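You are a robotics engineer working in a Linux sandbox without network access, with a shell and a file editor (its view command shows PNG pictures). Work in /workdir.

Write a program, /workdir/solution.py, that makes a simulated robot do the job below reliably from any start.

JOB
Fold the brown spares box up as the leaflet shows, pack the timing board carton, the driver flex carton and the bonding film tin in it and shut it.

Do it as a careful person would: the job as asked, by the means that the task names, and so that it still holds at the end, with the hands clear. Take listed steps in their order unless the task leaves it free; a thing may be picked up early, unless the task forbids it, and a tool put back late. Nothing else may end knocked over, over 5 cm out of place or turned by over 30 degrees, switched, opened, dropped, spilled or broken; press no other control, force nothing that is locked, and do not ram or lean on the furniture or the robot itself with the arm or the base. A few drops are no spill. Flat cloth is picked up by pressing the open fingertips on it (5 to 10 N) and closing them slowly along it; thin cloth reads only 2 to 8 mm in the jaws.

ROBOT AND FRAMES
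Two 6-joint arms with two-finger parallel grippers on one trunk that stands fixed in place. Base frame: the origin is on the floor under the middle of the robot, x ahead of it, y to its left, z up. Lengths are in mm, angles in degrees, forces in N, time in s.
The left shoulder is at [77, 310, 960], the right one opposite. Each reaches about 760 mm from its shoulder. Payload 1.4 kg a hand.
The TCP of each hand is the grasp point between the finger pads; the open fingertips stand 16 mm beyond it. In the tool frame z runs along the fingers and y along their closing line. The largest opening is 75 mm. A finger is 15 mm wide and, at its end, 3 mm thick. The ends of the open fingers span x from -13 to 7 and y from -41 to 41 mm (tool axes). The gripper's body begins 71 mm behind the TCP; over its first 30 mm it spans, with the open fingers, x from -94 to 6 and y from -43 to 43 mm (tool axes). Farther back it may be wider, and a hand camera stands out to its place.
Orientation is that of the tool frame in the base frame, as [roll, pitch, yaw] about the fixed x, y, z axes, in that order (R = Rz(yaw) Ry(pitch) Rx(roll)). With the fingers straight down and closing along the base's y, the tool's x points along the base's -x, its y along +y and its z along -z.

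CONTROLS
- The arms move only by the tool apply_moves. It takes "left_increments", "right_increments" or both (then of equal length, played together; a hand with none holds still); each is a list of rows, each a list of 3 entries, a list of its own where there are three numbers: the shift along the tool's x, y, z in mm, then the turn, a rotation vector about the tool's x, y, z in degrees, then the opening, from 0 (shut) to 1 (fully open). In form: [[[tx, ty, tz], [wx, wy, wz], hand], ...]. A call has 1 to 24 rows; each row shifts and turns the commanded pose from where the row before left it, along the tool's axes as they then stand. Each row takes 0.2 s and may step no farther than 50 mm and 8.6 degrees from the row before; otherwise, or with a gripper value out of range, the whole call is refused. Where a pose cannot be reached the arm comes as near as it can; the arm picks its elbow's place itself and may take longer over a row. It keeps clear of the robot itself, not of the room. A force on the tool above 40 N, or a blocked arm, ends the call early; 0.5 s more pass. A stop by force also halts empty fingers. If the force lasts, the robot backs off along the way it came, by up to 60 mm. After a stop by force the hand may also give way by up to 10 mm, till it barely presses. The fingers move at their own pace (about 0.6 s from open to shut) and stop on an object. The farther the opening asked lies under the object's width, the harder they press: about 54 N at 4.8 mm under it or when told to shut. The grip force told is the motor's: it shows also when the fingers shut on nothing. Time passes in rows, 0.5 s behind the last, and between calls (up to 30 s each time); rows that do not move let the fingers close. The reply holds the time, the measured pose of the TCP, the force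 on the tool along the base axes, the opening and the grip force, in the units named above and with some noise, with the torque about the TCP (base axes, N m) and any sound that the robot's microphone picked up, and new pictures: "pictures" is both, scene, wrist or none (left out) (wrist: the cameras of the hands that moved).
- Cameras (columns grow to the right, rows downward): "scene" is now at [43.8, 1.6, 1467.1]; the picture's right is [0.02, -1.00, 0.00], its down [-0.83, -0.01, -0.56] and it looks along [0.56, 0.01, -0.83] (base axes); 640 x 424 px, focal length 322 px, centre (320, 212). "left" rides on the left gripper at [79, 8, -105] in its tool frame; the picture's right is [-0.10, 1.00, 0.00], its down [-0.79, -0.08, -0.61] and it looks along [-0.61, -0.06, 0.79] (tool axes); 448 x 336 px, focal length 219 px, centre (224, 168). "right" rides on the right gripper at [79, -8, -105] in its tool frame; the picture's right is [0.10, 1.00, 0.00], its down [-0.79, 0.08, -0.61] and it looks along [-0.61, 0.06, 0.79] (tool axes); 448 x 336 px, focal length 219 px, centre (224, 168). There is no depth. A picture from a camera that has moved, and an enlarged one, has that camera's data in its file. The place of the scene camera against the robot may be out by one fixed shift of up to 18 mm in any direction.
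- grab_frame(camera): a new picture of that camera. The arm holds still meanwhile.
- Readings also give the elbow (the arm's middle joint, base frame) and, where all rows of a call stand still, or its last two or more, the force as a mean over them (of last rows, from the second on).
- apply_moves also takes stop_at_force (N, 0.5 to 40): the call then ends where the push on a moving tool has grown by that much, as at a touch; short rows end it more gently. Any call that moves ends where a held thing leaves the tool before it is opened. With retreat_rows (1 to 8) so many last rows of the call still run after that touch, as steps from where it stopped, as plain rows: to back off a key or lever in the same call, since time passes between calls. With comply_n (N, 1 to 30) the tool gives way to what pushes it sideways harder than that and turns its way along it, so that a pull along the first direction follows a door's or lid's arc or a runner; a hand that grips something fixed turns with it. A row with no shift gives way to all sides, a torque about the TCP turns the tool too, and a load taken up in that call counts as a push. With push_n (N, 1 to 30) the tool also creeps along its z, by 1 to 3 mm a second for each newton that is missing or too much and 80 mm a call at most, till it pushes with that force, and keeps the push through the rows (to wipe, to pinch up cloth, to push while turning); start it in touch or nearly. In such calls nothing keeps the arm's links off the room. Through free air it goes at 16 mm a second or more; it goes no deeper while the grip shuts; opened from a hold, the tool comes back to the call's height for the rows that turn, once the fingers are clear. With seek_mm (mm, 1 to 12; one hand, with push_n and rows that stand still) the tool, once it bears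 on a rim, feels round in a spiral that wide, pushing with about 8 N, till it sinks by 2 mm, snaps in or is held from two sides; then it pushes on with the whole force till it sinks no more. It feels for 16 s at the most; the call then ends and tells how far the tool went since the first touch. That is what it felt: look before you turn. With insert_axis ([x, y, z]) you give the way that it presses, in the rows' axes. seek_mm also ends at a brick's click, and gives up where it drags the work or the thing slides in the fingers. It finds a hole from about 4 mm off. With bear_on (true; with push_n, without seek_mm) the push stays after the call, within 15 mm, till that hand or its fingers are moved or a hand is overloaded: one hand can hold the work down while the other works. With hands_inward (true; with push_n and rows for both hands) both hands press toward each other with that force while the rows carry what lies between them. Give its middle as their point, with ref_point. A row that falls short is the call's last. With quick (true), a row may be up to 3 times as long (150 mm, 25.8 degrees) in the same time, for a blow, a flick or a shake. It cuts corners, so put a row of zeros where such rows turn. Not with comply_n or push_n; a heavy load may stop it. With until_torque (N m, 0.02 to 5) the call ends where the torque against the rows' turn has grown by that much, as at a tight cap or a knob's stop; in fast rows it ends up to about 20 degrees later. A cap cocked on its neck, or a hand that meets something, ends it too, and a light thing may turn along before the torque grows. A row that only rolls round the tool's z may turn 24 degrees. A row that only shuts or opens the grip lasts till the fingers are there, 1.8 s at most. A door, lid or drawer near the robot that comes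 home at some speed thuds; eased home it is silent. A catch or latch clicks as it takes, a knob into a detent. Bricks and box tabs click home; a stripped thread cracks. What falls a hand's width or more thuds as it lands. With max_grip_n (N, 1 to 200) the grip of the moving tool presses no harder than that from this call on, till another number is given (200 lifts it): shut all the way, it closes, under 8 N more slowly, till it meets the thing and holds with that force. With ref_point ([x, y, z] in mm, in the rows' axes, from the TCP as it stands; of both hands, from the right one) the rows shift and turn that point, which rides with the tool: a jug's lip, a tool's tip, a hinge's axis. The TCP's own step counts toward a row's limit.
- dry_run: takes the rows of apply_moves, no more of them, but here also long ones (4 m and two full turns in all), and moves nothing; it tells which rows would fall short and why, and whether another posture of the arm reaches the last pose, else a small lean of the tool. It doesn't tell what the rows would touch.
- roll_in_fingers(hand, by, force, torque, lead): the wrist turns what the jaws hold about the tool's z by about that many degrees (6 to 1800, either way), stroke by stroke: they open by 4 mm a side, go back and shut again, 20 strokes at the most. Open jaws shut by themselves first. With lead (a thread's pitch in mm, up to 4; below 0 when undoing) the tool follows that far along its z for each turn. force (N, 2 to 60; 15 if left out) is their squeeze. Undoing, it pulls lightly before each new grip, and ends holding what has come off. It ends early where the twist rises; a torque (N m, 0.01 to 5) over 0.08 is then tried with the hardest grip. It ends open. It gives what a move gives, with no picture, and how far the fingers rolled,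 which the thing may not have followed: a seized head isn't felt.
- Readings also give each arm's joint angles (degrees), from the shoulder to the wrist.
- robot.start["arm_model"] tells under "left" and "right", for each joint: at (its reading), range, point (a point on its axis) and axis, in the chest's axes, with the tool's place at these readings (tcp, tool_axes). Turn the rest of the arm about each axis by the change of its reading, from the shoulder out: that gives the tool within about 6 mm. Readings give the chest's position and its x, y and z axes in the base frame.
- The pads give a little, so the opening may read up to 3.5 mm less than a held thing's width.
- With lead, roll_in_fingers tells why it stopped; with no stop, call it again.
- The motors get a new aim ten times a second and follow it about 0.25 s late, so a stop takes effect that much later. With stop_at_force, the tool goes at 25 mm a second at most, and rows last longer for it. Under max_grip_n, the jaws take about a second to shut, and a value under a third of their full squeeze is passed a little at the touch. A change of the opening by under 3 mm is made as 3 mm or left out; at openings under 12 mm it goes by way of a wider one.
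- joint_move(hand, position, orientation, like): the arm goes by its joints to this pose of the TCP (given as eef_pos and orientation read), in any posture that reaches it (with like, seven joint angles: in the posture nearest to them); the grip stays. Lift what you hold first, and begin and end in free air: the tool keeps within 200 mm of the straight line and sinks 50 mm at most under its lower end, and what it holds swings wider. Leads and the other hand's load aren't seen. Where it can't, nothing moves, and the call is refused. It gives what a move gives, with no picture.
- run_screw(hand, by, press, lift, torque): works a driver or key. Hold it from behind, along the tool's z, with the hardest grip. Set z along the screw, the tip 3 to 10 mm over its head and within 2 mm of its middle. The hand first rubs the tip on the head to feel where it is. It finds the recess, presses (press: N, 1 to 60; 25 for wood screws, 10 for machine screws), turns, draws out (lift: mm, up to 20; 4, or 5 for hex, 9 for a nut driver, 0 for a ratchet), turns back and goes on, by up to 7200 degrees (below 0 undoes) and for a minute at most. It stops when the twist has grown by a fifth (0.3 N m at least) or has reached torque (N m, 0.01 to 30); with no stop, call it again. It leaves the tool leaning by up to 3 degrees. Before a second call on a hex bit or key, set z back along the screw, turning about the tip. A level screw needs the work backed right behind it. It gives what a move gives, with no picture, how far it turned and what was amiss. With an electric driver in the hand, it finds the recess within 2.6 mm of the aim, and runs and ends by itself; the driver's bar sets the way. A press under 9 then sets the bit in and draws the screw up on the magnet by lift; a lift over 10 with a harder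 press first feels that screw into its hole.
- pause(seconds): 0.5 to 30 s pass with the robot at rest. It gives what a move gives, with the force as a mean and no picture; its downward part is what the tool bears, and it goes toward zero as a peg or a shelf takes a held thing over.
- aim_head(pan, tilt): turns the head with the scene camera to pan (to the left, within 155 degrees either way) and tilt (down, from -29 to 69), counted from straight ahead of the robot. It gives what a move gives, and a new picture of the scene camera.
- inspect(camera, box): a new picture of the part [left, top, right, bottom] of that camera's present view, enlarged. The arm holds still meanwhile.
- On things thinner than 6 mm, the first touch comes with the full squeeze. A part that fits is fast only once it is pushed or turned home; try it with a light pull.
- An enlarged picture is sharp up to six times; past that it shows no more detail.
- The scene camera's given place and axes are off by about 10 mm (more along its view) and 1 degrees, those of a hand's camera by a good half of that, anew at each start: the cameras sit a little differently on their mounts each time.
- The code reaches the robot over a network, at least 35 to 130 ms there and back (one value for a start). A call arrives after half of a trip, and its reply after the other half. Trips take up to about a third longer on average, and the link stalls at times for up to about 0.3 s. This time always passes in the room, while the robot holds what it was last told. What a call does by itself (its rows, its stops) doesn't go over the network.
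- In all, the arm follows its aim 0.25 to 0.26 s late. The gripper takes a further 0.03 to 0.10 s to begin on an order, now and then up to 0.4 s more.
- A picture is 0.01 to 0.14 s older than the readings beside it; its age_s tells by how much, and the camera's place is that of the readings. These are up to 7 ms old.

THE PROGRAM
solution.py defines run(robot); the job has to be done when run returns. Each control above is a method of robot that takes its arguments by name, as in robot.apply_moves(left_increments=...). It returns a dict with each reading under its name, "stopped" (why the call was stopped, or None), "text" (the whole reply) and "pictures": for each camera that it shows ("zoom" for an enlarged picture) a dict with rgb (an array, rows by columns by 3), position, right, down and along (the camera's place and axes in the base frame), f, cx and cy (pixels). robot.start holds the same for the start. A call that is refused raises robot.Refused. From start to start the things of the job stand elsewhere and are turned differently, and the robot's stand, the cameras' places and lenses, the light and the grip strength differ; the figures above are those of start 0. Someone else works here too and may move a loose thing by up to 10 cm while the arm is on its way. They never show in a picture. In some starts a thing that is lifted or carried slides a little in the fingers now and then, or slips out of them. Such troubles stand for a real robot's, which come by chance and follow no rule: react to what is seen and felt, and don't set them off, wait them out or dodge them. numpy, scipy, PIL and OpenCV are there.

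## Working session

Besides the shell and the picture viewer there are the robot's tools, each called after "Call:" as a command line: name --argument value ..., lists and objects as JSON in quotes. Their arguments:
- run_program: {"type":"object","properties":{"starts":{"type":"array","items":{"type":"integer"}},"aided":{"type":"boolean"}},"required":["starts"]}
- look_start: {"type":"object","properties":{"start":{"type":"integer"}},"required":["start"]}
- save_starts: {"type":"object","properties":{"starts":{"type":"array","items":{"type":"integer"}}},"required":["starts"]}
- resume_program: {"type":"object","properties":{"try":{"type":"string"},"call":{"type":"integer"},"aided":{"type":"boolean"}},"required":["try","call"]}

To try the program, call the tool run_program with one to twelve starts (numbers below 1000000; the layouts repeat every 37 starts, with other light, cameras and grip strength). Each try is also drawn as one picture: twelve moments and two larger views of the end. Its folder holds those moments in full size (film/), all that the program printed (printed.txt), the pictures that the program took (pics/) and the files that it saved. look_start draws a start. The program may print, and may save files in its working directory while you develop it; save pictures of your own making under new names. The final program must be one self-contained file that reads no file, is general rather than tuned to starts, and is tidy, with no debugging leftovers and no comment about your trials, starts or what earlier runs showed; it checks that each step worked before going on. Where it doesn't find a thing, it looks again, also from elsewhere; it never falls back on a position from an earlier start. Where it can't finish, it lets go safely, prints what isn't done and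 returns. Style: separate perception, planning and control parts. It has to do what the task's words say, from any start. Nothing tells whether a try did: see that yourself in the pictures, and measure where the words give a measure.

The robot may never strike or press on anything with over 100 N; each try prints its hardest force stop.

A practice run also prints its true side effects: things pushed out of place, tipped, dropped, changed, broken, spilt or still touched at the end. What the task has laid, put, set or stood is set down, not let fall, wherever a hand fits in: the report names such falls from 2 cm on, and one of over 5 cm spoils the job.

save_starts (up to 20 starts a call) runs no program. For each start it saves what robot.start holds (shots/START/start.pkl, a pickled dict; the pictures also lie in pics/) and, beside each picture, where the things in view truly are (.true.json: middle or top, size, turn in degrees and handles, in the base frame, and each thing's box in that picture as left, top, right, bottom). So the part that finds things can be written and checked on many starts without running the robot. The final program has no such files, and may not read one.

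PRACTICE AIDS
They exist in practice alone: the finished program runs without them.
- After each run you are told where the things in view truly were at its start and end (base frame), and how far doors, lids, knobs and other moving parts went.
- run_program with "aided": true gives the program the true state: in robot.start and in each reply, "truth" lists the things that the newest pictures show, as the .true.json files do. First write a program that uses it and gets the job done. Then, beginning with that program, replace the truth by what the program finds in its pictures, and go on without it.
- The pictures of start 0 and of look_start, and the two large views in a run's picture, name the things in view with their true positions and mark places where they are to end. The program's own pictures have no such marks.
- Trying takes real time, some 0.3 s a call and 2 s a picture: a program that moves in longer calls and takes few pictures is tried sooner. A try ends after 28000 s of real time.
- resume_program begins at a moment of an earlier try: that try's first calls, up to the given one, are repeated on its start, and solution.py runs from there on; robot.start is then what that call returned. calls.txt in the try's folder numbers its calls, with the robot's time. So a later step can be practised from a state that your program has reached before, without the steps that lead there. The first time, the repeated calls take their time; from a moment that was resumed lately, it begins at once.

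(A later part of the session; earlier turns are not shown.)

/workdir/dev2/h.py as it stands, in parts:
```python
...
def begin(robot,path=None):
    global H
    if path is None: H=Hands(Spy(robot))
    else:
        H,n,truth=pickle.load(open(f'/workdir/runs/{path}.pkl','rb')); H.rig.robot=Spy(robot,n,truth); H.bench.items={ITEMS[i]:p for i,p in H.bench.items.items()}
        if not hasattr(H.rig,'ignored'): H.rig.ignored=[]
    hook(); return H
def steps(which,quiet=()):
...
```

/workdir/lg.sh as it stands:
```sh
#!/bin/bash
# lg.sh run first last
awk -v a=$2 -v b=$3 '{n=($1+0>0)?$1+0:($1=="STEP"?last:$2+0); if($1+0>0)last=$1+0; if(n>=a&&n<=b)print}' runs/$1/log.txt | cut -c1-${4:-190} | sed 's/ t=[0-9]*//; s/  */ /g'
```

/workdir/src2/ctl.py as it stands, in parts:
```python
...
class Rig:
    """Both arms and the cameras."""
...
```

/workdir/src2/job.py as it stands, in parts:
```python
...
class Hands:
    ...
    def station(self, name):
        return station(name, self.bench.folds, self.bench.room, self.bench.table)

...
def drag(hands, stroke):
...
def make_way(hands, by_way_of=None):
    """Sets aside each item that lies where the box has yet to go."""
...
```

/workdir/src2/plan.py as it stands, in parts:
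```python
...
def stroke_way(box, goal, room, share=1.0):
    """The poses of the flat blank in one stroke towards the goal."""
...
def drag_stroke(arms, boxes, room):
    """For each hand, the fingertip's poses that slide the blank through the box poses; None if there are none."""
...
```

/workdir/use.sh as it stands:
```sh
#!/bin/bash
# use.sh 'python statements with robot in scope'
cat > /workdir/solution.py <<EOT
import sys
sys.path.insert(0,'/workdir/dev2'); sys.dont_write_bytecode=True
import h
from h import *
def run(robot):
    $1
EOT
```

Call:
run_program --starts '[35,36,200,201,202,203,204,205,206,207]' --aided true

```text
start 35: the program ran to its end; ended at 922 s after 501 calls; force stops 0; side effects: none; picture: runs/092_start35/film.png
truly, at the start (base frame, mm): brown spares box middle [395.0, 41.0, 741.0], turned -122.0 degrees; timing board carton middle [444.0, 322.0, 749.0], turned -88.0 degrees; brown spares box inside top [396.0, 40.0, 743.0], turned -122.0 degrees; driver flex carton middle [360.0, -219.0, 749.0], turned -83.0 degrees; bonding film tin middle [478.0, -225.0, 749.0], turned -90.0 degrees; brown spares box wall top middle [295.0, 104.0, 741.0], turned to -0.0 degrees (shut 90.0, open 0.0); brown spares box inner wall middle [273.0, 117.0, 741.0], turned to 0.0 degrees (shut 90.0, open 0.0); brown spares box front wall middle [317.0, 90.0, 741.0], turned to -0.0 degrees (shut 90.0, open 0.0); brown spares box left front ear middle [373.0, 184.0, 741.0], turned to -0.0 degrees (shut 90.0, open 0.0); brown spares box right front ear middle [257.0, -1.0, 741.0], turned to -0.0 degrees (shut 90.0, open 0.0); brown spares box left side middle [453.0, 134.0, 741.0], turned to 0.0 degrees (shut 90.0, open 0.0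); brown spares box right side middle [337.0, -51.0, 741.0], turned to 0.0 degrees (shut 90.0, open 0.0); brown spares box back wall middle [472.0, -7.0, 741.0], turned to -0.0 degrees (shut 90.0, open 0.0); brown spares box left back ear middle [530.0, 85.0, 741.0], turned to 0.0 degrees (shut 90.0, open 0.0); brown spares box right back ear middle [414.0, -99.0, 741.0], turned to 0.0 degrees (shut 90.0, open 0.0); brown spares box lid middle [546.0, -53.0, 741.0], turned to 0.0 degrees (shut 90.0, open 0.0)
truly, at the end (base frame, mm): brown spares box middle [413.0, -66.0, 741.0], turned 0.0 degrees; timing board carton middle [373.0, -63.0, 752.0], turned -90.0 degrees; brown spares box inside top [413.0, -64.0, 743.0], turned 0.0 degrees; brown spares box wall top middle [413.0, -132.0, 786.0], turned to 91.6 degrees (shut 90.0, open 0.0); brown spares box front wall middle [413.0, -135.0, 764.0], turned to 89.4 degrees (shut 90.0, open 0.0); brown spares box inner wall middle [413.0, -128.0, 764.0], turned to 88.9 degrees (shut 90.0, open 0.0); brown spares box lid flap middle [413.0, -124.0, 767.0], turned to 84.8 degrees (shut 90.0, open 0.0); brown spares box left side middle [327.0, -66.0, 764.0], turned to 89.9 degrees (shut 90.0, open 0.0); brown spares box left lid wing middle [331.0, -61.0, 769.0], turned to 89.4 degrees (shut 90.0, open 0.0); brown spares box lid middle [413.0, -58.0, 786.0], turned to 93.2 degrees (shut 90.0, open 0.0)
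truly, parts that move: brown spares box wall top turns from 90 (shut) to 0 (open) degrees: -0 at the start, -0 to 91.6 on the way, 91.6 at the end; brown spares box inner wall turns from 90 (shut) to 0 (open) degrees: 0 at the start, 0 to 111.6 on the way, 88.9 at the end; brown spares box front wall turns from 90 (shut) to 0 (open) degrees: -0 at the start, -0 to 90.7 on the way, 89.4 at the end; brown spares box left front ear turns from 90 (shut) to 0 (open) degrees: -0 at the start, -35.2 to 159.4 on the way, 89.6 at the end; brown spares box right front ear turns from 90 (shut) to 0 (open) degrees: -0 at the start, -36.4 to 160.1 on the way, 89.6 at the end; brown spares box left side turns from 90 (shut) to 0 (open) degrees: 0 at the start, 0 to 150 on the way, 89.9 at the end; brown spares box right side turns from 90 (shut) to 0 (open) degrees: 0 at the start, 0 to 150.3 on the way, 89.5 at the end; brown spares box back wall turns from 90 (shut) to 0 (open) degrees: -0 at the start, -2.9 to 90.6 on the way, 87.2 at the end
15 shut the box call 501 t=920 (413,-66,0) top=92 inner=89 front=89 Lfe=90 Rfe=90 Ls=90 Rs=90 back=87 Lbe=89 Rbe=89 lid=93 Rw=90 Lw=89 flap=85

start 36: the program ran to its end; ended at 972 s after 546 calls; force stops 1, the hardest at 40 N; side effects: none; picture: runs/092_start36/film.png
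truly, at the start (base frame, mm): brown spares box middle [431.0, 144.0, 741.0], turned 99.0 degrees; timing board carton middle [378.0, 353.0, 749.0], turned -88.0 degrees; brown spares box inside top [430.0, 144.0, 743.0], turned 99.0 degrees; driver flex carton middle [306.0, -109.0, 749.0], turned -97.0 degrees; bonding film tin middle [436.0, -117.0, 749.0], turned -103.0 degrees; brown spares box right back ear middle [324.0, 237.0, 741.0], turned to 0.0 degrees (shut 90.0, open 0.0); brown spares box right lid wing middle [237.0, 213.0, 741.0], turned to 0.0 degrees (shut 90.0, open 0.0); brown spares box right side middle [414.0, 252.0, 741.0], turned to 0.0 degrees (shut 90.0, open 0.0); brown spares box left back ear middle [358.0, 22.0, 741.0], turned to 0.0 degrees (shut 90.0, open 0.0); brown spares box left lid wing middle [268.0, 18.0, 741.0], turned to 0.0 degrees (shut 90.0, open 0.0); brown spares box back wall middle [341.0, 130.0, 741.0], turned to -0.0 degrees (shut 90.0, open 0.0); brown spares box lid middle [255.0, 116.0, 741.0], turned to 0.0 degrees (shut 90.0, open 0.0); brown spares box left side middle [448.0, 36.0, 741.0], turned to 0.0 degrees (shut 90.0, open 0.0); brown spares box lid flap middle [174.0, 103.0, 741.0], turned to -0.0 degrees (shut 90.0, open 0.0); brown spares box right front ear middle [508.0, 266.0, 741.0], turned to -0.0 degrees (shut 90.0, open 0.0); brown spares box front wall middle [522.0, 158.0, 741.0], turned to -0.0 degrees (shut 90.0, open 0.0)
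truly, at the end (base frame, mm): brown spares box middle [419.0, -69.0, 741.0], turned -1.0 degrees; timing board carton middle [379.0, -63.0, 752.0], turned -90.0 degrees; brown spares box inside top [419.0, -68.0, 743.0], turned -1.0 degrees; brown spares box wall top middle [417.0, -135.0, 787.0], turned to 89.8 degrees (shut 90.0, open 0.0); brown spares box front wall middle [417.0, -139.0, 764.0], turned to 89.4 degrees (shut 90.0, open 0.0); brown spares box inner wall middle [417.0, -132.0, 764.0], turned to 90.8 degrees (shut 90.0, open 0.0); brown spares box lid flap middle [418.0, -127.0, 768.0], turned to 85.2 degrees (shut 90.0, open 0.0); brown spares box left side middle [332.0, -67.0, 764.0], turned to 90.0 degrees (shut 90.0, open 0.0); brown spares box left lid wing middle [337.0, -63.0, 770.0], turned to 89.4 degrees (shut 90.0, open 0.0)
truly, parts that move: brown spares box right back ear turns from 90 (shut) to 0 (open) degrees: 0 at the start, -28.7 to 150.6 on the way, 89.3 at the end; brown spares box right lid wing turns from 90 (shut) to 0 (open) degrees: 0 at the start, -0.1 to 157 on the way, 90.2 at the end; brown spares box right side turns from 90 (shut) to 0 (open) degrees: 0 at the start, 0 to 148.5 on the way, 89.2 at the end; brown spares box left back ear turns from 90 (shut) to 0 (open) degrees: 0 at the start, -42.6 to 141 on the way, 89.4 at the end; brown spares box left lid wing turns from 90 (shut) to 0 (open) degrees: 0 at the start, -0.3 to 151.5 on the way, 89.4 at the end; brown spares box back wall turns from 90 (shut) to 0 (open) degrees: -0 at the start, -3.8 to 90.6 on the way, 87.2 at the end; brown spares box lid turns from 90 (shut) to 0 (open) degrees: 0 at the start, -5.8 to 92.8 on the way, 92.8 at the end; brown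 spares box left side turns from 90 (shut) to 0 (open) degrees: 0 at the start, -0.1 to 151.7 on the way, 90 at the end
  !! 116 drag:164 stopped in row 18 (right hand): the force on the tool passed its limit at 40 N (the readings are from after the stop); the commanded pose is now the measured one
While trying to draw the blank into place: a move was cut short (stopped in row 18 (right hand): the force on the tool passed its limit at 40 N (the readings are from after the stop); the commanded pose is now the measured one).
15 shut the box call 546 t=971 (419,-69,-1) Rbe=89 Rw=90 Rs=89 Lbe=89 Lw=89 back=87 lid=93 Ls=90 flap=85 Rfe=90 front=89 top=90 inner=91 Lfe=90

start 200: the program ran to its end; ended at 864 s after 495 calls; force stops 0; side effects: none; picture: runs/092_start200/film.png
truly, at the start (base frame, mm): brown spares box middle [364.0, 15.0, 741.0], turned -115.0 degrees; timing board carton middle [358.0, 327.0, 749.0], turned 93.0 degrees; brown spares box inside top [365.0, 15.0, 743.0], turned -115.0 degrees; driver flex carton middle [248.0, -142.0, 749.0], turned -71.0 degrees; bonding film tin middle [378.0, -175.0, 749.0], turned -90.0 degrees; brown spares box right side middle [318.0, -84.0, 741.0], turned to 0.0 degrees (shut 90.0, open 0.0); brown spares box right back ear middle [400.0, -122.0, 741.0], turned to 0.0 degrees (shut 90.0, open 0.0); brown spares box right front ear middle [232.0, -44.0, 741.0], turned to -0.0 degrees (shut 90.0, open 0.0); brown spares box back wall middle [447.0, -23.0, 741.0], turned to -0.0 degrees (shut 90.0, open 0.0); brown spares box inner wall middle [234.0, 76.0, 741.0], turned to 0.0 degrees (shut 90.0, open 0.0); brown spares box wall top middle [257.0, 65.0, 741.0], turned to -0.0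 degrees (shut 90.0, open 0.0); brown spares box front wall middle [280.0, 54.0, 741.0], turned to -0.0 degrees (shut 90.0, open 0.0); brown spares box right lid wing middle [486.0, -151.0, 741.0], turned to 0.0 degrees (shut 90.0, open 0.0); brown spares box left front ear middle [324.0, 154.0, 741.0], turned to -0.0 degrees (shut 90.0, open 0.0); brown spares box lid middle [525.0, -60.0, 741.0], turned to 0.0 degrees (shut 90.0, open 0.0); brown spares box left side middle [410.0, 114.0, 741.0], turned to 0.0 degrees (shut 90.0, open 0.0)
truly, at the end (base frame, mm): brown spares box middle [420.0, -66.0, 741.0], turned 0.0 degrees; timing board carton middle [381.0, -58.0, 752.0], turned 91.0 degrees; brown spares box wall top middle [421.0, -132.0, 787.0], turned to 89.6 degrees (shut 90.0, open 0.0); brown spares box front wall middle [421.0, -135.0, 764.0], turned to 89.4 degrees (shut 90.0, open 0.0); brown spares box inner wall middle [420.0, -128.0, 764.0], turned to 91.0 degrees (shut 90.0, open 0.0); brown spares box lid flap middle [420.0, -124.0, 768.0], turned to 85.2 degrees (shut 90.0, open 0.0); brown spares box left side middle [334.0, -66.0, 764.0], turned to 91.5 degrees (shut 90.0, open 0.0); brown spares box left lid wing middle [338.0, -61.0, 770.0], turned to 90.1 degrees (shut 90.0, open 0.0)
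truly, parts that move: brown spares box right side turns from 90 (shut) to 0 (open) degrees: 0 at the start, 0 to 147.5 on the way, 89.2 at the end; brown spares box right back ear turns from 90 (shut) to 0 (open) degrees: 0 at the start, -27.4 to 150.9 on the way, 90.1 at the end; brown spares box right front ear turns from 90 (shut) to 0 (open) degrees: -0 at the start, -26.9 to 158.7 on the way, 89.6 at the end; brown spares box back wall turns from 90 (shut) to 0 (open) degrees: -0 at the start, -2.5 to 90.6 on the way, 87.2 at the end; brown spares box inner wall turns from 90 (shut) to 0 (open) degrees: 0 at the start, 0 to 111 on the way, 91 at the end; brown spares box wall top turns from 90 (shut) to 0 (open) degrees: -0 at the start, -0 to 89.6 on the way, 89.6 at the end; brown spares box front wall turns from 90 (shut) to 0 (open) degrees: -0 at the start, -0 to 90.7 on the way, 89.4 at the end; brown spares box right lid wing turns from 90 (shut) to 0 (open) degrees: 0 at the start, 0 to 154.8 on the way, 90.3 at the end
15 shut the box call 495 t=863 (420,-66,0) Rs=89 Rbe=90 Rfe=90 back=87 inner=91 top=90 front=89 Rw=90 Lfe=90 lid=93 Ls=92 Lbe=89 Lw=90 flap=85

start 201: the program ran to its end; ended at 903 s after 484 calls; force stops 0; side effects: none; picture: runs/092_start201/film.png
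truly, at the start (base frame, mm): brown spares box middle [416.0, 112.0, 741.0], turned -110.0 degrees; timing board carton middle [460.0, 345.0, 749.0], turned -102.0 degrees; brown spares box inside top [418.0, 112.0, 743.0], turned -110.0 degrees; driver flex carton middle [354.0, -144.0, 749.0], turned -82.0 degrees; bonding film tin middle [508.0, -139.0, 749.0], turned -98.0 degrees; brown spares box left front ear middle [364.0, 247.0, 741.0], turned to -0.0 degrees (shut 90.0, open 0.0); brown spares box wall top middle [305.0, 152.0, 741.0], turned to -0.0 degrees (shut 90.0, open 0.0); brown spares box inner wall middle [281.0, 160.0, 741.0], turned to 0.0 degrees (shut 90.0, open 0.0); brown spares box right front ear middle [291.0, 41.0, 741.0], turned to -0.0 degrees (shut 90.0, open 0.0); brown spares box front wall middle [329.0, 143.0, 741.0], turned to -0.0 degrees (shut 90.0, open 0.0); brown spares box right side middle [379.0, 10.0, 741.0], turned to 0.0 degrees (shut 90.0, open 0.0); brown spares box left side middle [452.0, 215.0, 741.0], turned to 0.0 degrees (shut 90.0, open 0.0); brown spares box right back ear middle [465.0, -21.0, 741.0], turned to 0.0 degrees (shut 90.0, open 0.0); brown spares box left back ear middle [538.0, 185.0, 741.0], turned to 0.0 degrees (shut 90.0, open 0.0); brown spares box back wall middle [502.0, 82.0, 741.0], turned to -0.0 degrees (shut 90.0, open 0.0); brown spares box right lid wing middle [553.0, -41.0, 741.0], turned to 0.0 degrees (shut 90.0, open 0.0)
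truly, at the end (base frame, mm): brown spares box middle [421.0, -70.0, 741.0], turned 2.0 degrees; timing board carton middle [381.0, -64.0, 752.0], turned -89.0 degrees; brown spares box wall top middle [423.0, -136.0, 787.0], turned to 89.7 degrees (shut 90.0, open 0.0); brown spares box front wall middle [423.0, -140.0, 764.0], turned to 89.4 degrees (shut 90.0, open 0.0); brown spares box inner wall middle [423.0, -133.0, 764.0], turned to 90.8 degrees (shut 90.0, open 0.0); brown spares box lid flap middle [423.0, -128.0, 766.0], turned to 84.4 degrees (shut 90.0, open 0.0); brown spares box left side middle [335.0, -73.0, 764.0], turned to 89.8 degrees (shut 90.0, open 0.0); brown spares box left lid wing middle [339.0, -68.0, 769.0], turned to 89.5 degrees (shut 90.0, open 0.0); brown spares box lid middle [421.0, -63.0, 785.0], turned to 93.6 degrees (shut 90.0, open 0.0)
truly, parts that move: brown spares box left front ear turns from 90 (shut) to 0 (open) degrees: -0 at the start, -35.2 to 160.5 on the way, 89.6 at the end; brown spares box wall top turns from 90 (shut) to 0 (open) degrees: -0 at the start, -0 to 89.7 on the way, 89.7 at the end; brown spares box inner wall turns from 90 (shut) to 0 (open) degrees: 0 at the start, 0 to 111.2 on the way, 90.8 at the end; brown spares box right front ear turns from 90 (shut) to 0 (open) degrees: -0 at the start, -34.6 to 160.3 on the way, 89.6 at the end; brown spares box front wall turns from 90 (shut) to 0 (open) degrees: -0 at the start, -0 to 90.7 on the way, 89.4 at the end; brown spares box right side turns from 90 (shut) to 0 (open) degrees: 0 at the start, 0 to 149.9 on the way, 89.3 at the end; brown spares box left side turns from 90 (shut) to 0 (open) degrees: 0 at the start, 0 to 150 on the way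, 89.8 at the end; brown spares box right back ear turns from 90 (shut) to 0 (open) degrees: 0 at the start, -35.2 to 151.2 on the way, 89.3 at the end
15 shut the box call 484 t=902 (421,-70,2) Lfe=90 top=90 inner=91 Rfe=90 front=89 Rs=89 Ls=90 Rbe=89 Lbe=89 back=87 Rw=90 Lw=90 lid=94 flap=84

start 202: the program ran to its end; ended at 942 s after 524 calls; force stops 0; side effects: none; picture: runs/092_start202/film.png
truly, at the start (base frame, mm): brown spares box middle [458.0, 55.0, 741.0], turned 93.0 degrees; timing board carton middle [395.0, 266.0, 749.0], turned -86.0 degrees; brown spares box inside top [456.0, 55.0, 743.0], turned 93.0 degrees; driver flex carton middle [290.0, -258.0, 749.0], turned -98.0 degrees; bonding film tin middle [463.0, -266.0, 749.0], turned -96.0 degrees; brown spares box lid middle [280.0, 46.0, 741.0], turned to 0.0 degrees (shut 90.0, open 0.0); brown spares box back wall middle [366.0, 50.0, 741.0], turned to -0.0 degrees (shut 90.0, open 0.0); brown spares box right lid wing middle [271.0, 144.0, 741.0], turned to 0.0 degrees (shut 90.0, open 0.0); brown spares box left lid wing middle [282.0, -53.0, 741.0], turned to 0.0 degrees (shut 90.0, open 0.0); brown spares box right back ear middle [361.0, 159.0, 741.0], turned to 0.0 degrees (shut 90.0, open 0.0); brown spares box left back ear middle [373.0, -58.0, 741.0], turned to 0.0 degrees (shut 90.0, open 0.0); brown spares box lid flap middle [198.0, 41.0, 741.0], turned to 0.0 degrees (shut 90.0, open 0.0); brown spares box right side middle [452.0, 164.0, 741.0], turned to 0.0 degrees (shut 90.0, open 0.0); brown spares box left side middle [464.0, -54.0, 741.0], turned to 0.0 degrees (shut 90.0, open 0.0); brown spares box front wall middle [549.0, 60.0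, 741.0], turned to -0.0 degrees (shut 90.0, open 0.0); brown spares box right front ear middle [546.0, 169.0, 741.0], turned to -0.0 degrees (shut 90.0, open 0.0)
truly, at the end (base frame, mm): brown spares box middle [424.0, -67.0, 741.0], turned 0.0 degrees; timing board carton middle [383.0, -59.0, 752.0], turned -89.0 degrees; brown spares box wall top middle [425.0, -133.0, 786.0], turned to 90.7 degrees (shut 90.0, open 0.0); brown spares box front wall middle [425.0, -136.0, 764.0], turned to 89.4 degrees (shut 90.0, open 0.0); brown spares box inner wall middle [425.0, -129.0, 764.0], turned to 89.9 degrees (shut 90.0, open 0.0); brown spares box lid flap middle [425.0, -125.0, 768.0], turned to 85.1 degrees (shut 90.0, open 0.0); brown spares box left side middle [338.0, -67.0, 764.0], turned to 89.7 degrees (shut 90.0, open 0.0); brown spares box left lid wing middle [342.0, -62.0, 770.0], turned to 89.8 degrees (shut 90.0, open 0.0)
truly, parts that move: brown spares box lid turns from 90 (shut) to 0 (open) degrees: 0 at the start, -6.1 to 92.9 on the way, 92.9 at the end; brown spares box back wall turns from 90 (shut) to 0 (open) degrees: -0 at the start, -2.2 to 90.6 on the way, 87.2 at the end; brown spares box right lid wing turns from 90 (shut) to 0 (open) degrees: 0 at the start, 0 to 155.8 on the way, 89.8 at the end; brown spares box left lid wing turns from 90 (shut) to 0 (open) degrees: 0 at the start, 0 to 154.3 on the way, 89.8 at the end; brown spares box right back ear turns from 90 (shut) to 0 (open) degrees: 0 at the start, -31.2 to 151.4 on the way, 89.3 at the end; brown spares box left back ear turns from 90 (shut) to 0 (open) degrees: 0 at the start, -29.7 to 145.6 on the way, 89.4 at the end; brown spares box lid flap turns from 90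 (shut) to 0 (open) degrees: 0 at the start, -18.2 to 107.5 on the way, 85.1 at the end; brown spares box right side turns from 90 (shut) to 0 (open) degrees: 0 at the start, 0 to 149 on the way, 89.3 at the end
  !! 317 roll_front:362 stopped in row 1 (right hand): the held thing left the tool; the commanded pose is now the measured one
15 shut the box call 524 t=940 (424,-67,0) lid=93 back=87 Rw=90 Lw=90 Rbe=89 Lbe=89 flap=85 Rs=89 Ls=90 front=89 Rfe=90 top=91 inner=90 Lfe=90

start 203: the program ran to its end; ended at 921 s after 515 calls; force stops 0; side effects: none; picture: runs/092_start203/film.png
truly, at the start (base frame, mm): brown spares box middle [490.0, 149.0, 741.0], turned -57.0 degrees; timing board carton middle [514.0, 392.0, 749.0], turned -87.0 degrees; brown spares box inside top [491.0, 150.0, 743.0], turned -57.0 degrees; driver flex carton middle [422.0, -103.0, 749.0], turned -93.0 degrees; bonding film tin middle [532.0, -125.0, 749.0], turned -72.0 degrees; brown spares box left front ear middle [352.0, 190.0, 741.0], turned to -0.0 degrees (shut 90.0, open 0.0); brown spares box left side middle [431.0, 241.0, 741.0], turned to 0.0 degrees (shut 90.0, open 0.0); brown spares box inner wall middle [369.0, 72.0, 741.0], turned to 0.0 degrees (shut 90.0, open 0.0); brown spares box front wall middle [413.0, 100.0, 741.0], turned to -0.0 degrees (shut 90.0, open 0.0); brown spares box wall top middle [391.0, 86.0, 741.0], turned to -0.0 degrees (shut 90.0, open 0.0); brown spares box right front ear middle [469.0, 7.0, 741.0], turned to -0.0 degrees (shut 90.0, open 0.0); brown spares box left back ear middle [508.0, 290.0, 741.0], turned to 0.0 degrees (shut 90.0, open 0.0); brown spares box back wall middle [567.0, 199.0, 741.0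], turned to -0.0 degrees (shut 90.0, open 0.0); brown spares box right side middle [549.0, 57.0, 741.0], turned to 0.0 degrees (shut 90.0, open 0.0); brown spares box left lid wing middle [589.0, 330.0, 741.0], turned to 0.0 degrees (shut 90.0, open 0.0); brown spares box lid middle [640.0, 245.0, 741.0], turned to 0.0 degrees (shut 90.0, open 0.0)
truly, at the end (base frame, mm): brown spares box middle [430.0, -64.0, 741.0], turned -1.0 degrees; timing board carton middle [389.0, -59.0, 752.0], turned -90.0 degrees; brown spares box inside top [430.0, -63.0, 743.0], turned -1.0 degrees; brown spares box wall top middle [429.0, -130.0, 786.0], turned to 91.1 degrees (shut 90.0, open 0.0); brown spares box front wall middle [429.0, -134.0, 764.0], turned to 89.4 degrees (shut 90.0, open 0.0); brown spares box inner wall middle [429.0, -127.0, 764.0], turned to 89.5 degrees (shut 90.0, open 0.0); brown spares box lid flap middle [430.0, -122.0, 766.0], turned to 84.3 degrees (shut 90.0, open 0.0); brown spares box left side middle [344.0, -63.0, 764.0], turned to 90.1 degrees (shut 90.0, open 0.0); brown spares box left lid wing middle [348.0, -59.0, 769.0], turned to 89.8 degrees (shut 90.0, open 0.0)
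truly, parts that move: brown spares box left front ear turns from 90 (shut) to 0 (open) degrees: -0 at the start, -31 to 160.4 on the way, 89.6 at the end; brown spares box left side turns from 90 (shut) to 0 (open) degrees: 0 at the start, 0 to 149.1 on the way, 90.1 at the end; brown spares box inner wall turns from 90 (shut) to 0 (open) degrees: 0 at the start, -0.2 to 111.6 on the way, 89.5 at the end; brown spares box front wall turns from 90 (shut) to 0 (open) degrees: -0 at the start, -1.3 to 90.7 on the way, 89.4 at the end; brown spares box wall top turns from 90 (shut) to 0 (open) degrees: -0 at the start, -0.3 to 91.1 on the way, 91.1 at the end; brown spares box right front ear turns from 90 (shut) to 0 (open) degrees: -0 at the start, -27.4 to 160 on the way, 89.6 at the end; brown spares box left back ear turns from 90 (shut) to 0 (open) degrees: 0 at the start, -31.7 to 145.1 on the way, 89.4 at the end; brown spares box back wall turns from 90 (shut) to 0 (open) degrees: -0 at the start, -2.9 to 90.6 on the way, 87.2 at the end
  !! 299 roll_front:362 stopped in row 1 (right hand): the held thing left the tool; the commanded pose is now the measured one
  !! 303 roll_front:364 stopped in row 5 (right hand): the held thing left the tool; the commanded pose is now the measured one
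  !! 304 roll_front:364 stopped (right hand): the held thing left the tool; the commanded pose is now the measured one
15 shut the box call 515 t=920 (430,-64,-1) Lfe=90 Ls=90 inner=90 front=89 top=91 Rfe=90 Lbe=89 back=87 Rs=89 Lw=90 lid=94 Rbe=89 Rw=89 flap=84

start 204: the program ran to its end; ended at 922 s after 543 calls; force stops 0; side effects: none; picture: runs/092_start204/film.png
truly, at the start (base frame, mm): brown spares box middle [382.0, 76.0, 741.0], turned -124.0 degrees; timing board carton middle [459.0, 308.0, 749.0], turned -86.0 degrees; brown spares box inside top [383.0, 75.0, 743.0], turned -124.0 degrees; driver flex carton middle [348.0, -198.0, 749.0], turned -96.0 degrees; bonding film tin middle [510.0, -219.0, 749.0], turned -83.0 degrees; brown spares box left front ear middle [365.0, 219.0, 741.0], turned to -0.0 degrees (shut 90.0, open 0.0); brown spares box front wall middle [306.0, 127.0, 741.0], turned to -0.0 degrees (shut 90.0, open 0.0); brown spares box wall top middle [284.0, 142.0, 741.0], turned to -0.0 degrees (shut 90.0, open 0.0); brown spares box left side middle [443.0, 166.0, 741.0], turned to 0.0 degrees (shut 90.0, open 0.0); brown spares box inner wall middle [263.0, 156.0, 741.0], turned to -0.0 degrees (shut 90.0, open 0.0); brown spares box right back ear middle [396.0, -66.0, 741.0], turned to 0.0 degrees (shut 90.0, open 0.0); brown spares box right side middle [320.0, -15.0, 741.0], turned to 0.0 degrees (shut 90.0, open 0.0); brown spares box left back ear middle [518.0, 114.0, 741.0], turned to 0.0 degrees (shut 90.0, open 0.0); brown spares box right lid wing middle [476.0, -108.0, 741.0], turned to 0.0 degrees (shut 90.0, open 0.0); brown spares box back wall middle [457.0, 24.0, 741.0], turned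 to -0.0 degrees (shut 90.0, open 0.0); brown spares box right front ear middle [242.0, 38.0, 741.0], turned to -0.0 degrees (shut 90.0, open 0.0)
truly, at the end (base frame, mm): brown spares box middle [433.0, -67.0, 741.0], turned -2.0 degrees; timing board carton middle [391.0, -60.0, 752.0], turned -93.0 degrees; brown spares box wall top middle [431.0, -133.0, 787.0], turned to 89.3 degrees (shut 90.0, open 0.0); brown spares box front wall middle [431.0, -136.0, 764.0], turned to 89.4 degrees (shut 90.0, open 0.0); brown spares box inner wall middle [431.0, -129.0, 764.0], turned to 91.2 degrees (shut 90.0, open 0.0); brown spares box lid flap middle [431.0, -125.0, 768.0], turned to 85.1 degrees (shut 90.0, open 0.0); brown spares box left side middle [347.0, -64.0, 764.0], turned to 89.2 degrees (shut 90.0, open 0.0); brown spares box left lid wing middle [352.0, -59.0, 769.0], turned to 89.6 degrees (shut 90.0, open 0.0)
truly, parts that move: brown spares box left front ear turns from 90 (shut) to 0 (open) degrees: -0 at the start, -31.4 to 159 on the way, 89.6 at the end; brown spares box front wall turns from 90 (shut) to 0 (open) degrees: -0 at the start, -0.4 to 90.6 on the way, 89.4 at the end; brown spares box wall top turns from 90 (shut) to 0 (open) degrees: -0 at the start, -0 to 89.5 on the way, 89.3 at the end; brown spares box left side turns from 90 (shut) to 0 (open) degrees: 0 at the start, 0 to 149.1 on the way, 89.2 at the end; brown spares box inner wall turns from 90 (shut) to 0 (open) degrees: -0 at the start, -0 to 111.6 on the way, 91.2 at the end; brown spares box right back ear turns from 90 (shut) to 0 (open) degrees: 0 at the start, -26 to 150.3 on the way, 89.3 at the end; brown spares box right side turns from 90 (shut) to 0 (open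) degrees: 0 at the start, 0 to 147.1 on the way, 89.2 at the end; brown spares box left back ear turns from 90 (shut) to 0 (open) degrees: 0 at the start, -32 to 145.7 on the way, 89.3 at the end
15 shut the box call 543 t=921 (433,-67,-2) Lfe=90 front=89 top=89 Ls=89 inner=91 Rbe=89 Rs=89 Lbe=89 Rw=90 back=87 Rfe=90 Lw=90 lid=93 flap=85

start 205: the program ran to its end; ended at 953 s after 518 calls; force stops 0; side effects: none; picture: runs/092_start205/film.png
truly, at the start (base frame, mm): brown spares box middle [447.0, 142.0, 741.0], turned -69.0 degrees; timing board carton middle [447.0, 335.0, 749.0], turned -83.0 degrees; brown spares box inside top [449.0, 143.0, 743.0], turned -69.0 degrees; driver flex carton middle [388.0, -139.0, 749.0], turned -77.0 degrees; bonding film tin middle [485.0, -160.0, 749.0], turned -92.0 degrees; brown spares box left front ear middle [320.0, 209.0, 741.0], turned to -0.0 degrees (shut 90.0, open 0.0); brown spares box inner wall middle [314.0, 90.0, 741.0], turned to 0.0 degrees (shut 90.0, open 0.0); brown spares box wall top middle [338.0, 99.0, 741.0], turned to -0.0 degrees (shut 90.0, open 0.0); brown spares box front wall middle [362.0, 109.0, 741.0], turned to -0.0 degrees (shut 90.0, open 0.0); brown spares box left side middle [408.0, 244.0, 741.0], turned to 0.0 degrees (shut 90.0, open 0.0); brown spares box right front ear middle [399.0, 6.0, 741.0], turned to -0.0 degrees (shut 90.0, open 0.0); brown spares box right side middle [487.0, 41.0, 741.0], turned to 0.0 degrees (shut 90.0, open 0.0); brown spares box left back ear middle [493.0, 277.0, 741.0], turned to 0.0 degrees (shut 90.0, open 0.0); brown spares box back wall middle [533.0, 176.0, 741.0], turned to -0.0 degrees (shut 90.0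, open 0.0); brown spares box right back ear middle [572.0, 74.0, 741.0], turned to 0.0 degrees (shut 90.0, open 0.0); brown spares box lid middle [613.0, 207.0, 741.0], turned to 0.0 degrees (shut 90.0, open 0.0)
truly, at the end (base frame, mm): brown spares box middle [423.0, -69.0, 741.0], turned 0.0 degrees; timing board carton middle [383.0, -63.0, 752.0], turned -90.0 degrees; brown spares box inside top [423.0, -67.0, 743.0], turned 0.0 degrees; brown spares box wall top middle [423.0, -135.0, 787.0], turned to 87.3 degrees (shut 90.0, open 0.0); brown spares box front wall middle [423.0, -138.0, 764.0], turned to 89.4 degrees (shut 90.0, open 0.0); brown spares box inner wall middle [423.0, -132.0, 765.0], turned to 93.2 degrees (shut 90.0, open 0.0); brown spares box lid flap middle [423.0, -127.0, 762.0], turned to 82.3 degrees (shut 90.0, open 0.0); brown spares box left side middle [337.0, -69.0, 764.0], turned to 89.7 degrees (shut 90.0, open 0.0); brown spares box left lid wing middle [341.0, -64.0, 766.0], turned to 89.7 degrees (shut 90.0, open 0.0)
truly, parts that move: brown spares box left front ear turns from 90 (shut) to 0 (open) degrees: -0 at the start, -32.5 to 160.2 on the way, 89.6 at the end; brown spares box inner wall turns from 90 (shut) to 0 (open) degrees: 0 at the start, 0 to 111 on the way, 93.2 at the end; brown spares box wall top turns from 90 (shut) to 0 (open) degrees: -0 at the start, -0 to 87.6 on the way, 87.3 at the end; brown spares box front wall turns from 90 (shut) to 0 (open) degrees: -0 at the start, -0 to 90.7 on the way, 89.4 at the end; brown spares box left side turns from 90 (shut) to 0 (open) degrees: 0 at the start, 0 to 149.4 on the way, 89.7 at the end; brown spares box right front ear turns from 90 (shut) to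 0 (open) degrees: -0 at the start, -27.8 to 159.7 on the way, 89.6 at the end; brown spares box right side turns from 90 (shut) to 0 (open) degrees: 0 at the start, -0.1 to 148 on the way, 89.7 at the end; brown spares box left back ear turns from 90 (shut) to 0 (open) degrees: 0 at the start, -33.1 to 145 on the way, 89.4 at the end
15 shut the box call 518 t=951 (423,-69,0) Lfe=90 inner=93 top=87 front=89 Ls=90 Rfe=90 Rs=90 Lbe=89 back=87 Rbe=89 lid=96 Lw=90 Rw=90 flap=82

start 206: the program ran to its end; ended at 885 s after 502 calls; force stops 0; side effects: none; picture: runs/092_start206/film.png
truly, at the start (base frame, mm): brown spares box middle [464.0, 65.0, 741.0], turned -53.0 degrees; timing board carton middle [432.0, 373.0, 749.0], turned -90.0 degrees; brown spares box inside top [466.0, 66.0, 743.0], turned -53.0 degrees; driver flex carton middle [368.0, -125.0, 749.0], turned -90.0 degrees; bonding film tin middle [478.0, -125.0, 749.0], turned -90.0 degrees; brown spares box inner wall middle [349.0, -20.0, 741.0], turned to 0.0 degrees (shut 90.0, open 0.0); brown spares box wall top middle [370.0, -5.0, 741.0], turned to -0.0 degrees (shut 90.0, open 0.0); brown spares box front wall middle [391.0, 10.0, 741.0], turned to -0.0 degrees (shut 90.0, open 0.0); brown spares box left front ear middle [324.0, 96.0, 741.0], turned to -0.0 degrees (shut 90.0, open 0.0); brown spares box right front ear middle [454.0, -79.0, 741.0], turned to -0.0 degrees (shut 90.0, open 0.0); brown spares box left side middle [399.0, 153.0, 741.0], turned to 0.0 degrees (shut 90.0, open 0.0); brown spares box left back ear middle [473.0, 207.0, 741.0], turned to 0.0 degrees (shut 90.0, open 0.0); brown spares box right side middle [529.0, -23.0, 741.0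], turned to 0.0 degrees (shut 90.0, open 0.0); brown spares box back wall middle [538.0, 120.0, 741.0], turned to -0.0 degrees (shut 90.0, open 0.0); brown spares box left lid wing middle [551.0, 252.0, 741.0], turned to 0.0 degrees (shut 90.0, open 0.0); brown spares box right back ear middle [603.0, 32.0, 741.0], turned to 0.0 degrees (shut 90.0, open 0.0)
truly, at the end (base frame, mm): brown spares box middle [428.0, -61.0, 741.0], turned 0.0 degrees; timing board carton middle [385.0, -55.0, 752.0], turned -90.0 degrees; brown spares box inside top [428.0, -59.0, 743.0], turned 0.0 degrees; brown spares box wall top middle [429.0, -127.0, 787.0], turned to 88.1 degrees (shut 90.0, open 0.0); brown spares box front wall middle [429.0, -130.0, 764.0], turned to 89.4 degrees (shut 90.0, open 0.0); brown spares box inner wall middle [429.0, -124.0, 765.0], turned to 92.4 degrees (shut 90.0, open 0.0); brown spares box lid flap middle [428.0, -119.0, 767.0], turned to 84.5 degrees (shut 90.0, open 0.0); brown spares box left side middle [342.0, -61.0, 764.0], turned to 89.2 degrees (shut 90.0, open 0.0); brown spares box left lid wing middle [346.0, -56.0, 769.0], turned to 89.8 degrees (shut 90.0, open 0.0)
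truly, parts that move: brown spares box inner wall turns from 90 (shut) to 0 (open) degrees: 0 at the start, 0 to 111.1 on the way, 92.4 at the end; brown spares box wall top turns from 90 (shut) to 0 (open) degrees: -0 at the start, -0 to 88.1 on the way, 88.1 at the end; brown spares box front wall turns from 90 (shut) to 0 (open) degrees: -0 at the start, -0 to 90.7 on the way, 89.4 at the end; brown spares box left front ear turns from 90 (shut) to 0 (open) degrees: -0 at the start, -27.8 to 160.1 on the way, 89.6 at the end; brown spares box right front ear turns from 90 (shut) to 0 (open) degrees: -0 at the start, -26.1 to 157.6 on the way, 89.6 at the end; brown spares box left side turns from 90 (shut) to 0 (open) degrees: 0 at the start, 0 to 148.2 on the way, 89.2 at the end; brown spares box left back ear turns from 90 (shut) to 0 (open) degrees: 0 at the start, -27.8 to 150.7 on the way, 89.3 at the end; brown spares box right side turns from 90 (shut) to 0 (open) degrees: 0 at the start, 0 to 147.3 on the way, 89.2 at the end
15 shut the box call 502 t=884 (428,-61,0) inner=92 top=88 front=89 Lfe=90 Rfe=90 Ls=89 Lbe=89 Rs=89 back=87 Lw=90 Rbe=89 lid=94 flap=84 Rw=90

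start 207: the program ran to its end; ended at 920 s after 501 calls; force stops 0; side effects: none; picture: runs/092_start207/film.png
truly, at the start (base frame, mm): brown spares box middle [366.0, -8.0, 741.0], turned -90.0 degrees; timing board carton middle [411.0, 269.0, 749.0], turned -86.0 degrees; brown spares box inside top [368.0, -8.0, 743.0], turned -90.0 degrees; driver flex carton middle [298.0, -212.0, 749.0], turned -74.0 degrees; bonding film tin middle [434.0, -203.0, 749.0], turned -85.0 degrees; brown spares box left front ear middle [271.0, 100.0, 741.0], turned to -0.0 degrees (shut 90.0, open 0.0); brown spares box front wall middle [274.0, -9.0, 741.0], turned to -0.0 degrees (shut 90.0, open 0.0); brown spares box left side middle [365.0, 101.0, 741.0], turned to 0.0 degrees (shut 90.0, open 0.0); brown spares box wall top middle [248.0, -9.0, 741.0], turned to -0.0 degrees (shut 90.0, open 0.0); brown spares box inner wall middle [223.0, -9.0, 741.0], turned to 0.0 degrees (shut 90.0, open 0.0); brown spares box right front ear middle [272.0, -118.0, 741.0], turned to -0.0 degrees (shut 90.0, open 0.0); brown spares box right side middle [367.0, -117.0, 741.0], turned to 0.0 degrees (shut 90.0, open 0.0); brown spares box left back ear middle [456.0, 101.0, 741.0], turned to 0.0 degrees (shut 90.0, open 0.0); brown spares box right back ear middle [458.0, -116.0, 741.0], turned to 0.0 degrees (shut 90.0, open 0.0); brown spares box back wall middle [458.0, -8.0, 741.0], turned to -0.0 degrees (shut 90.0, open 0.0); brown spares box right lid wing middle [548.0, -106.0, 741.0], turned to 0.0 degrees (shut 90.0, open 0.0)
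truly, at the end (base frame, mm): brown spares box middle [432.0, -80.0, 741.0], turned -2.0 degrees; timing board carton middle [392.0, -72.0, 752.0], turned -92.0 degrees; brown spares box wall top middle [430.0, -146.0, 787.0], turned to 89.9 degrees (shut 90.0, open 0.0); brown spares box front wall middle [430.0, -150.0, 764.0], turned to 89.4 degrees (shut 90.0, open 0.0); brown spares box inner wall middle [430.0, -143.0, 764.0], turned to 90.7 degrees (shut 90.0, open 0.0); brown spares box lid flap middle [430.0, -138.0, 768.0], turned to 85.2 degrees (shut 90.0, open 0.0); brown spares box left side middle [345.0, -77.0, 764.0], turned to 89.2 degrees (shut 90.0, open 0.0); brown spares box left lid wing middle [350.0, -73.0, 770.0], turned to 89.8 degrees (shut 90.0, open 0.0); brown spares box lid middle [432.0, -73.0, 786.0], turned to 92.9 degrees (shut 90.0, open 0.0)
truly, parts that move: brown spares box left front ear turns from 90 (shut) to 0 (open) degrees: -0 at the start, -25.3 to 158 on the way, 89.6 at the end; brown spares box front wall turns from 90 (shut) to 0 (open) degrees: -0 at the start, -0 to 90.7 on the way, 89.4 at the end; brown spares box left side turns from 90 (shut) to 0 (open) degrees: 0 at the start, 0 to 146.9 on the way, 89.2 at the end; brown spares box wall top turns from 90 (shut) to 0 (open) degrees: -0 at the start, -0 to 89.9 on the way, 89.9 at the end; brown spares box inner wall turns from 90 (shut) to 0 (open) degrees: 0 at the start, 0 to 110.6 on the way, 90.7 at the end; brown spares box right front ear turns from 90 (shut) to 0 (open) degrees: -0 at the start, -28 to 159.4 on the way, 89.6 at the end; brown spares box right side turns from 90 (shut) to 0 (open) degrees: 0 at the start, 0 to 148.4 on the way,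 89.2 at the end; brown spares box left back ear turns from 90 (shut) to 0 (open) degrees: 0 at the start, -25.8 to 151 on the way, 89.3 at the end
15 shut the box call 501 t=918 (432,-80,-2) Lfe=90 front=89 Ls=89 top=90 inner=91 Rfe=90 Rs=89 Lbe=89 Rbe=90 back=87 Rw=90 Lw=90 lid=93 flap=85
```

```bash
cd /workdir; ./lg.sh 092_start36 92 135 200 | grep -v "ITEM" | head -50; grep -A6 -- "--- 116$" runs/092_start36/text.txt | cut -c1-400 | head -20; for r in runs/092_start*; do echo -n "${r#runs/} "; grep LOOK $r/log.txt | awk '{print $3":"$5}' | sort -t: -k3 -n | head -3 | tr '\n' ' '; grep LOOK $r/log.txt | tail -1 | cut -d' ' -f5-; done
```

```text
92 pick:570 (431,144,99) |r [-229 163 26] miss[-0 1 0] F[-0 -0 0] w63.0
93 pick:571 (431,144,99) |r [-229 165 6] miss[-1 3 2] F[1 -1 -0] w63.0
94 pick:572 (431,144,99) |r [-229 168 1] miss[-1 6 -3] F[1 -0 -0] w63.0
95 pick:572 (431,144,99) |r [-228 162 4] miss[1 -0 0] F[1 -1 0] w63.0
96 pick:573 (431,144,99) |r [-227 160 4] miss[1 -2 -0] F[1 -0 0] w49.0
97 set_down:584 (431,144,99) |r [-400 197 23] miss[-2 0 -1] F[0 0 1] w49.0
98 set_down:586 (431,144,99) |r [-400 199 27] miss[-2 2 -1] F[-0 -1 2] w49.0
99 set_down:587 (431,144,99) |r [-399 196 28] miss[-1 -1 0] F[-1 -1 -1] w49.0
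100 set_down:587 (431,144,99) |r [-399 199 28] miss[-1 2 0] F[-1 -1 -1] w49.0
101 set_down:587 (431,144,99) |r [-398 199 27] miss[0 2 -1] F[1 1 1] w49.0
102 set_down:587 (431,144,99) |r [-398 199 27] miss[0 2 -1] F[0 0 1] w49.0
103 set_down:587 (431,144,99) |r [-399 198 28] miss[-0 1 0] F[0 -1 1] w49.0
104 set_down:588 (431,144,99) |r [-398 197 10] miss[1 0 -0] F[-0 -0 -1] w49.0
105 set_down:591 (431,144,99) |r [-398 196 3] miss[-0 -1 1] F[-0 -0 -4] w49.0
106 set_down:594 (431,144,99) |r [-399 197 4] miss[-0 -0 2] F[-1 -1 0] w61.9
107 set_down:596 (431,144,99) |r [-398 194 64] miss[0 -2 2] F[-0 -0 1] w61.9
108 make_way:522 (431,144,99) |r [-548 267 204] miss[1 3 0] F[0 -1 1] w61.9
 LOOK 110 make_way:522 share 0.81 [0.7 0.5] 0.2
112 drag:155 (431,144,99) |l [108 -97 26] miss[-2 1 -1] F[-1 1 -0] w0.0 |r [-155 78 83] miss[-45 -14 55] F[1 -0 -1] w0.0
113 drag:155 (431,144,99) |l [108 -97 26] miss[-2 1 -1] F[0 -1 -1] w0.0 |r [-109 94 28] miss[1 2 0] F[-1 0 -1] w0.0
115 drag:156 (431,144,99) |l [108 -98 3] miss[-2 0 3] F[0 -1 -4] w0.0 |r [-109 94 2] miss[1 2 3] F[2 -0 -5] w0.0
116 drag:164 (433,100,131) |l [94 -22 6] miss[23 -41 -17] F[-0 -1 -0] w0.0 |r [-197 6 -4] miss[19 33 -26] F[-0 0 -1] w0.0
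117 drag:164 (433,100,131) 
118 drag:164 (433,100,131) 
119 back_off:99 (433,100,131) |l [91 -18 6] miss[-0 -0 0] F[-0 0 0] w14.0
120 back_off:100 (433,100,131) |l [95 3 62] miss[-2 -1 -0] F[1 0 0] w14.0
121 back_off:99 (430,106,130) |r [-197 0 1] miss[1 0 -0] F[-0 -0 0] w14.0
122 back_off:100 (430,106,130) |r [-207 17 56] miss[1 -0 -1] F[-0 2 -0] w14.0
123 attempt:728 (430,106,130) |l [318 122 205] miss[-2 0 1] F[-0 0 0] w14.0 |r [-549 264 205] miss[0 0 1] F[0 1 -0] w14.0
 LOOK 125 attempt:728 share 0.94 [-0.1 0.4] 0.7
127 drag:155 (430,106,130) |l [-68 -151 27] miss[0 -2 -0] F[-1 -1 -1] w0.0 |r [-103 170 26] miss[2 2 -1] F[0 -0 -1] w0.0
 SUSPECT 127 drag:155 False (430,106,130)
130 drag:156 (430,106,130) |l [-67 -150 3] miss[1 -1 3] F[0 1 -2] w0.0 |r [-103 170 2] miss[2 2 3] F[-0 -1 -5] w0.0
131 drag:164 (422,71,172) |l [38 -113 20] miss[3 -2 -3] F[-0 -1 2] w0.0 |r [-229 67 16] miss[2 3 -7] F[-1 -0 1] w0.0
132 draw_into_place:150 (422,71,172) |l [159 -387 207] miss[-2 -1 3] F[2 -1 1] w0.0 |r [174 495 204] miss[2 1 0] F[2 -1 0] w0.0
 LOOK 134 draw_into_place:150 share 0.94 [0.9 0.5] 0.3
--- 116
clock: 172.9
left_eef_pos: [430.1, 238.7, 758.1]
left_orientation: [177.6, 18.7, 169.4]
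left_contact_force: [-1.1, -0.1, 0.3]
left_moment: [-0.02, -0.03, 0.0]
left_grip_width: 0.0
092_start200 shut_box:616:0.76 fold_ears:264:0.89 set_sides:244:0.90 shut_box:616 share 0.76 [4.5 2. ] 0.0 back 90/87 lid 90/93
092_start201 raise_front:343:0.69 tuck_flap:655:0.75 raise_back:440:0.80 shut_box:616 share 0.86 [-0.8  1.7] -0.2 back 88/87 lid 92/94
092_start202 shut_box:616:0.77 raise_back:440:0.86 calibrate:128:0.88 shut_box:616 share 0.77 [-3.1  2.3] 0.1 back 89/87 lid 90/93
092_start203 tuck_flap:655:0.58 raise_back:440:0.62 shut_box:616:0.64 shut_box:616 share 0.64 [-7.7 -4.2] 0.3 back 87/87 lid 96/94
092_start204 tuck_flap:655:0.62 tuck_flap:655:0.63 raise_back:440:0.66 shut_box:616 share 0.66 [-10.7   2.3] 0.3 back 88/87 lid 90/93
092_start205 tuck_flap:655:0.64 raise_back:440:0.85 shut_box:616:0.87 shut_box:616 share 0.87 [-6.1  1. ] 0.1 back 87/87 lid 96/96
092_start206 raise_front:343:0.52 raise_back:440:0.78 tuck_flap:655:0.78 shut_box:616 share 0.92 [-7.6 -1.5] -0.6 back 87/87 lid 90/94
092_start207 carry:83:0.72 tuck_flap:655:0.76 raise_front:343:0.87 shut_box:616 share 0.95 [-12.    6.4] 1.0 back 87/87 lid 96/93
092_start35 tuck_flap:655:0.53 shut_box:616:0.69 raise_back:440:0.70 shut_box:616 share 0.69 [ 4.5 -2.5] -0.5 back 88/87 lid 96/93
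092_start36 make_way:522:0.81 make_way:522:0.81 calibrate:128:0.82 shut_box:616 share 0.97 [2.1 0.1] 0.3 back 87/87 lid 96/93
```

```bash
cd /workdir; sed -n 1,126p src2/plan.py | grep -n "def leaning" -A12; sed -n 1,126p src2/plan.py | grep -n "def ease" -A16; tail -22 dev2/h.py; cat dev2/ed.py
```

```text
16:def leaning(heading, lean):
17-    """The tool with its camera towards this heading and its top leaning that way too."""
18-    return rot(np.cross(Z, heading), lean) @ upright(heading)
19-
20-
21-def tool_at(rotation, place, point=TIP):
22-    """The pose of the tool that is turned so and has this point of it at this place."""
23-    return frame(rotation, place - rotation @ point)
24-
25-
26-def raised(pose, height):
27-    return shift(Z * height) @ pose
28-
85:def ease(arm, poses, opening=0.0):
86-    return margins(arm, poses, opening)[-1]
87-
88-
89-def survey_poses(arm, side, box):
90-    """Varied poses from which the hand's camera sees the flat blank, ordered so that the ways are short."""
91-    chance = np.random.default_rng(0)
92-    farthest = apply(box, RIM)[:, 0].max() - 60
93-    postures = []
94-    for spread in np.linspace(0, 1, 2000):      # the middle of the blank first, then its outer parts too
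95-        rotation = (rot(Z, side * chance.uniform(-60, 100)) @ rot(X, chance.uniform(-35, 35))
96-                    @ rot(Y, chance.uniform(-25, 30)) @ upright(-X))
97-        spot = apply(box, [chance.uniform(-70, 70) * (1 + spread), chance.uniform(-80, 60 + 200 * spread), 0])
98-        pose = tool_at(rotation, spot - rotation @ [-0.4, 0, 0.92] * chance.uniform(180, 250), arm.camera[:3, 3])
99-        corners = apply(pose, HAND_CORNERS)
100-        if corners[:, 2].min() > box[2, 3] + 75 and 190 < corners[:, 0].min() and corners[:, 0].max() < farthest:
101-            if ease(arm, [pose], FULL_OPENING) > 6:
    sp=H.rig.robot; H.rig.robot=None; items=H.bench.items; H.bench.items={ITEMS.index(i):p for i,p in items.items()}
    pickle.dump((H,sp.n,sp.truth),open(f'{name}.pkl','wb')); H.rig.robot=sp; H.bench.items=items
def begin(robot,path=None):
    global H
    if path is None: H=Hands(Spy(robot))
    else:
        H,n,truth=pickle.load(open(f'/workdir/runs/{path}.pkl','rb')); H.rig.robot=Spy(robot,n,truth); H.bench.items={ITEMS[i]:p for i,p in H.bench.items.items()}
        if not hasattr(H.rig,'ignored'): H.rig.ignored=[]
    hook(); return H
def steps(which,quiet=()):
    for k in which:
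        JS=job_steps(); ok=True
        for name,step,creases in (JS[4:7] if k==4 else JS[17:] if k==15 else [JS[k if k<4 else k+2]]): ok=ok and attempt(H,name,step,creases)
        save(f's{k}')
        line=f'{k} {name[:20]} {"" if ok else "FAILED "}call {H.rig.robot.n} t={H.rig.clock:.0f} {tbox()} {ang(True)}'; log('STEP',line)
        if k not in quiet or not ok: print(line)
        if not ok: return False
    return True

def whole(robot):
    begin(robot); ok=steps(range(16),quiet=range(15))
    with suppress(Trouble): H.park(*SIDES)
def sub(f,a,b,n=1):
    f='/workdir/'+(f if '/' in f else 'src2/'+f+'.py'); s=open(f).read(); assert s.count(a)>=1,(f,a); assert n==0 or s.count(a)==n,(f,a,s.count(a)); open(f,'w').write(s.replace(a,b))
```

```bash
cd /workdir; cat > dev2/x3.py <<'E'
import h; from h import *
import job
def slow(robot):
    H=begin(robot); steps(range(4),quiet=range(4))
    play=Rig.play
    def short(s,paths,**o):
        f=sys._getframe(2)
        if f.f_code.co_name=='drag' and len(paths[LEFT])>12:
            n=max(map(len,paths.values()))
            for k in range(0,n,2):
                play(s,{sd:p[k:k+2] for sd,p in paths.items()},pictures='scene',**o)
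        else: play(s,paths,**o)
    Rig.play=short
    try: make_way(H); b=H.bench; way=stroke_way(b.box,H.station('sides'),b.room); drag(H,drag_stroke(H.arms,way,b.room))
    except Trouble as t: print(t)
E
./use.sh 'import x3; x3.slow(robot)'
```

```text
(no output)
```

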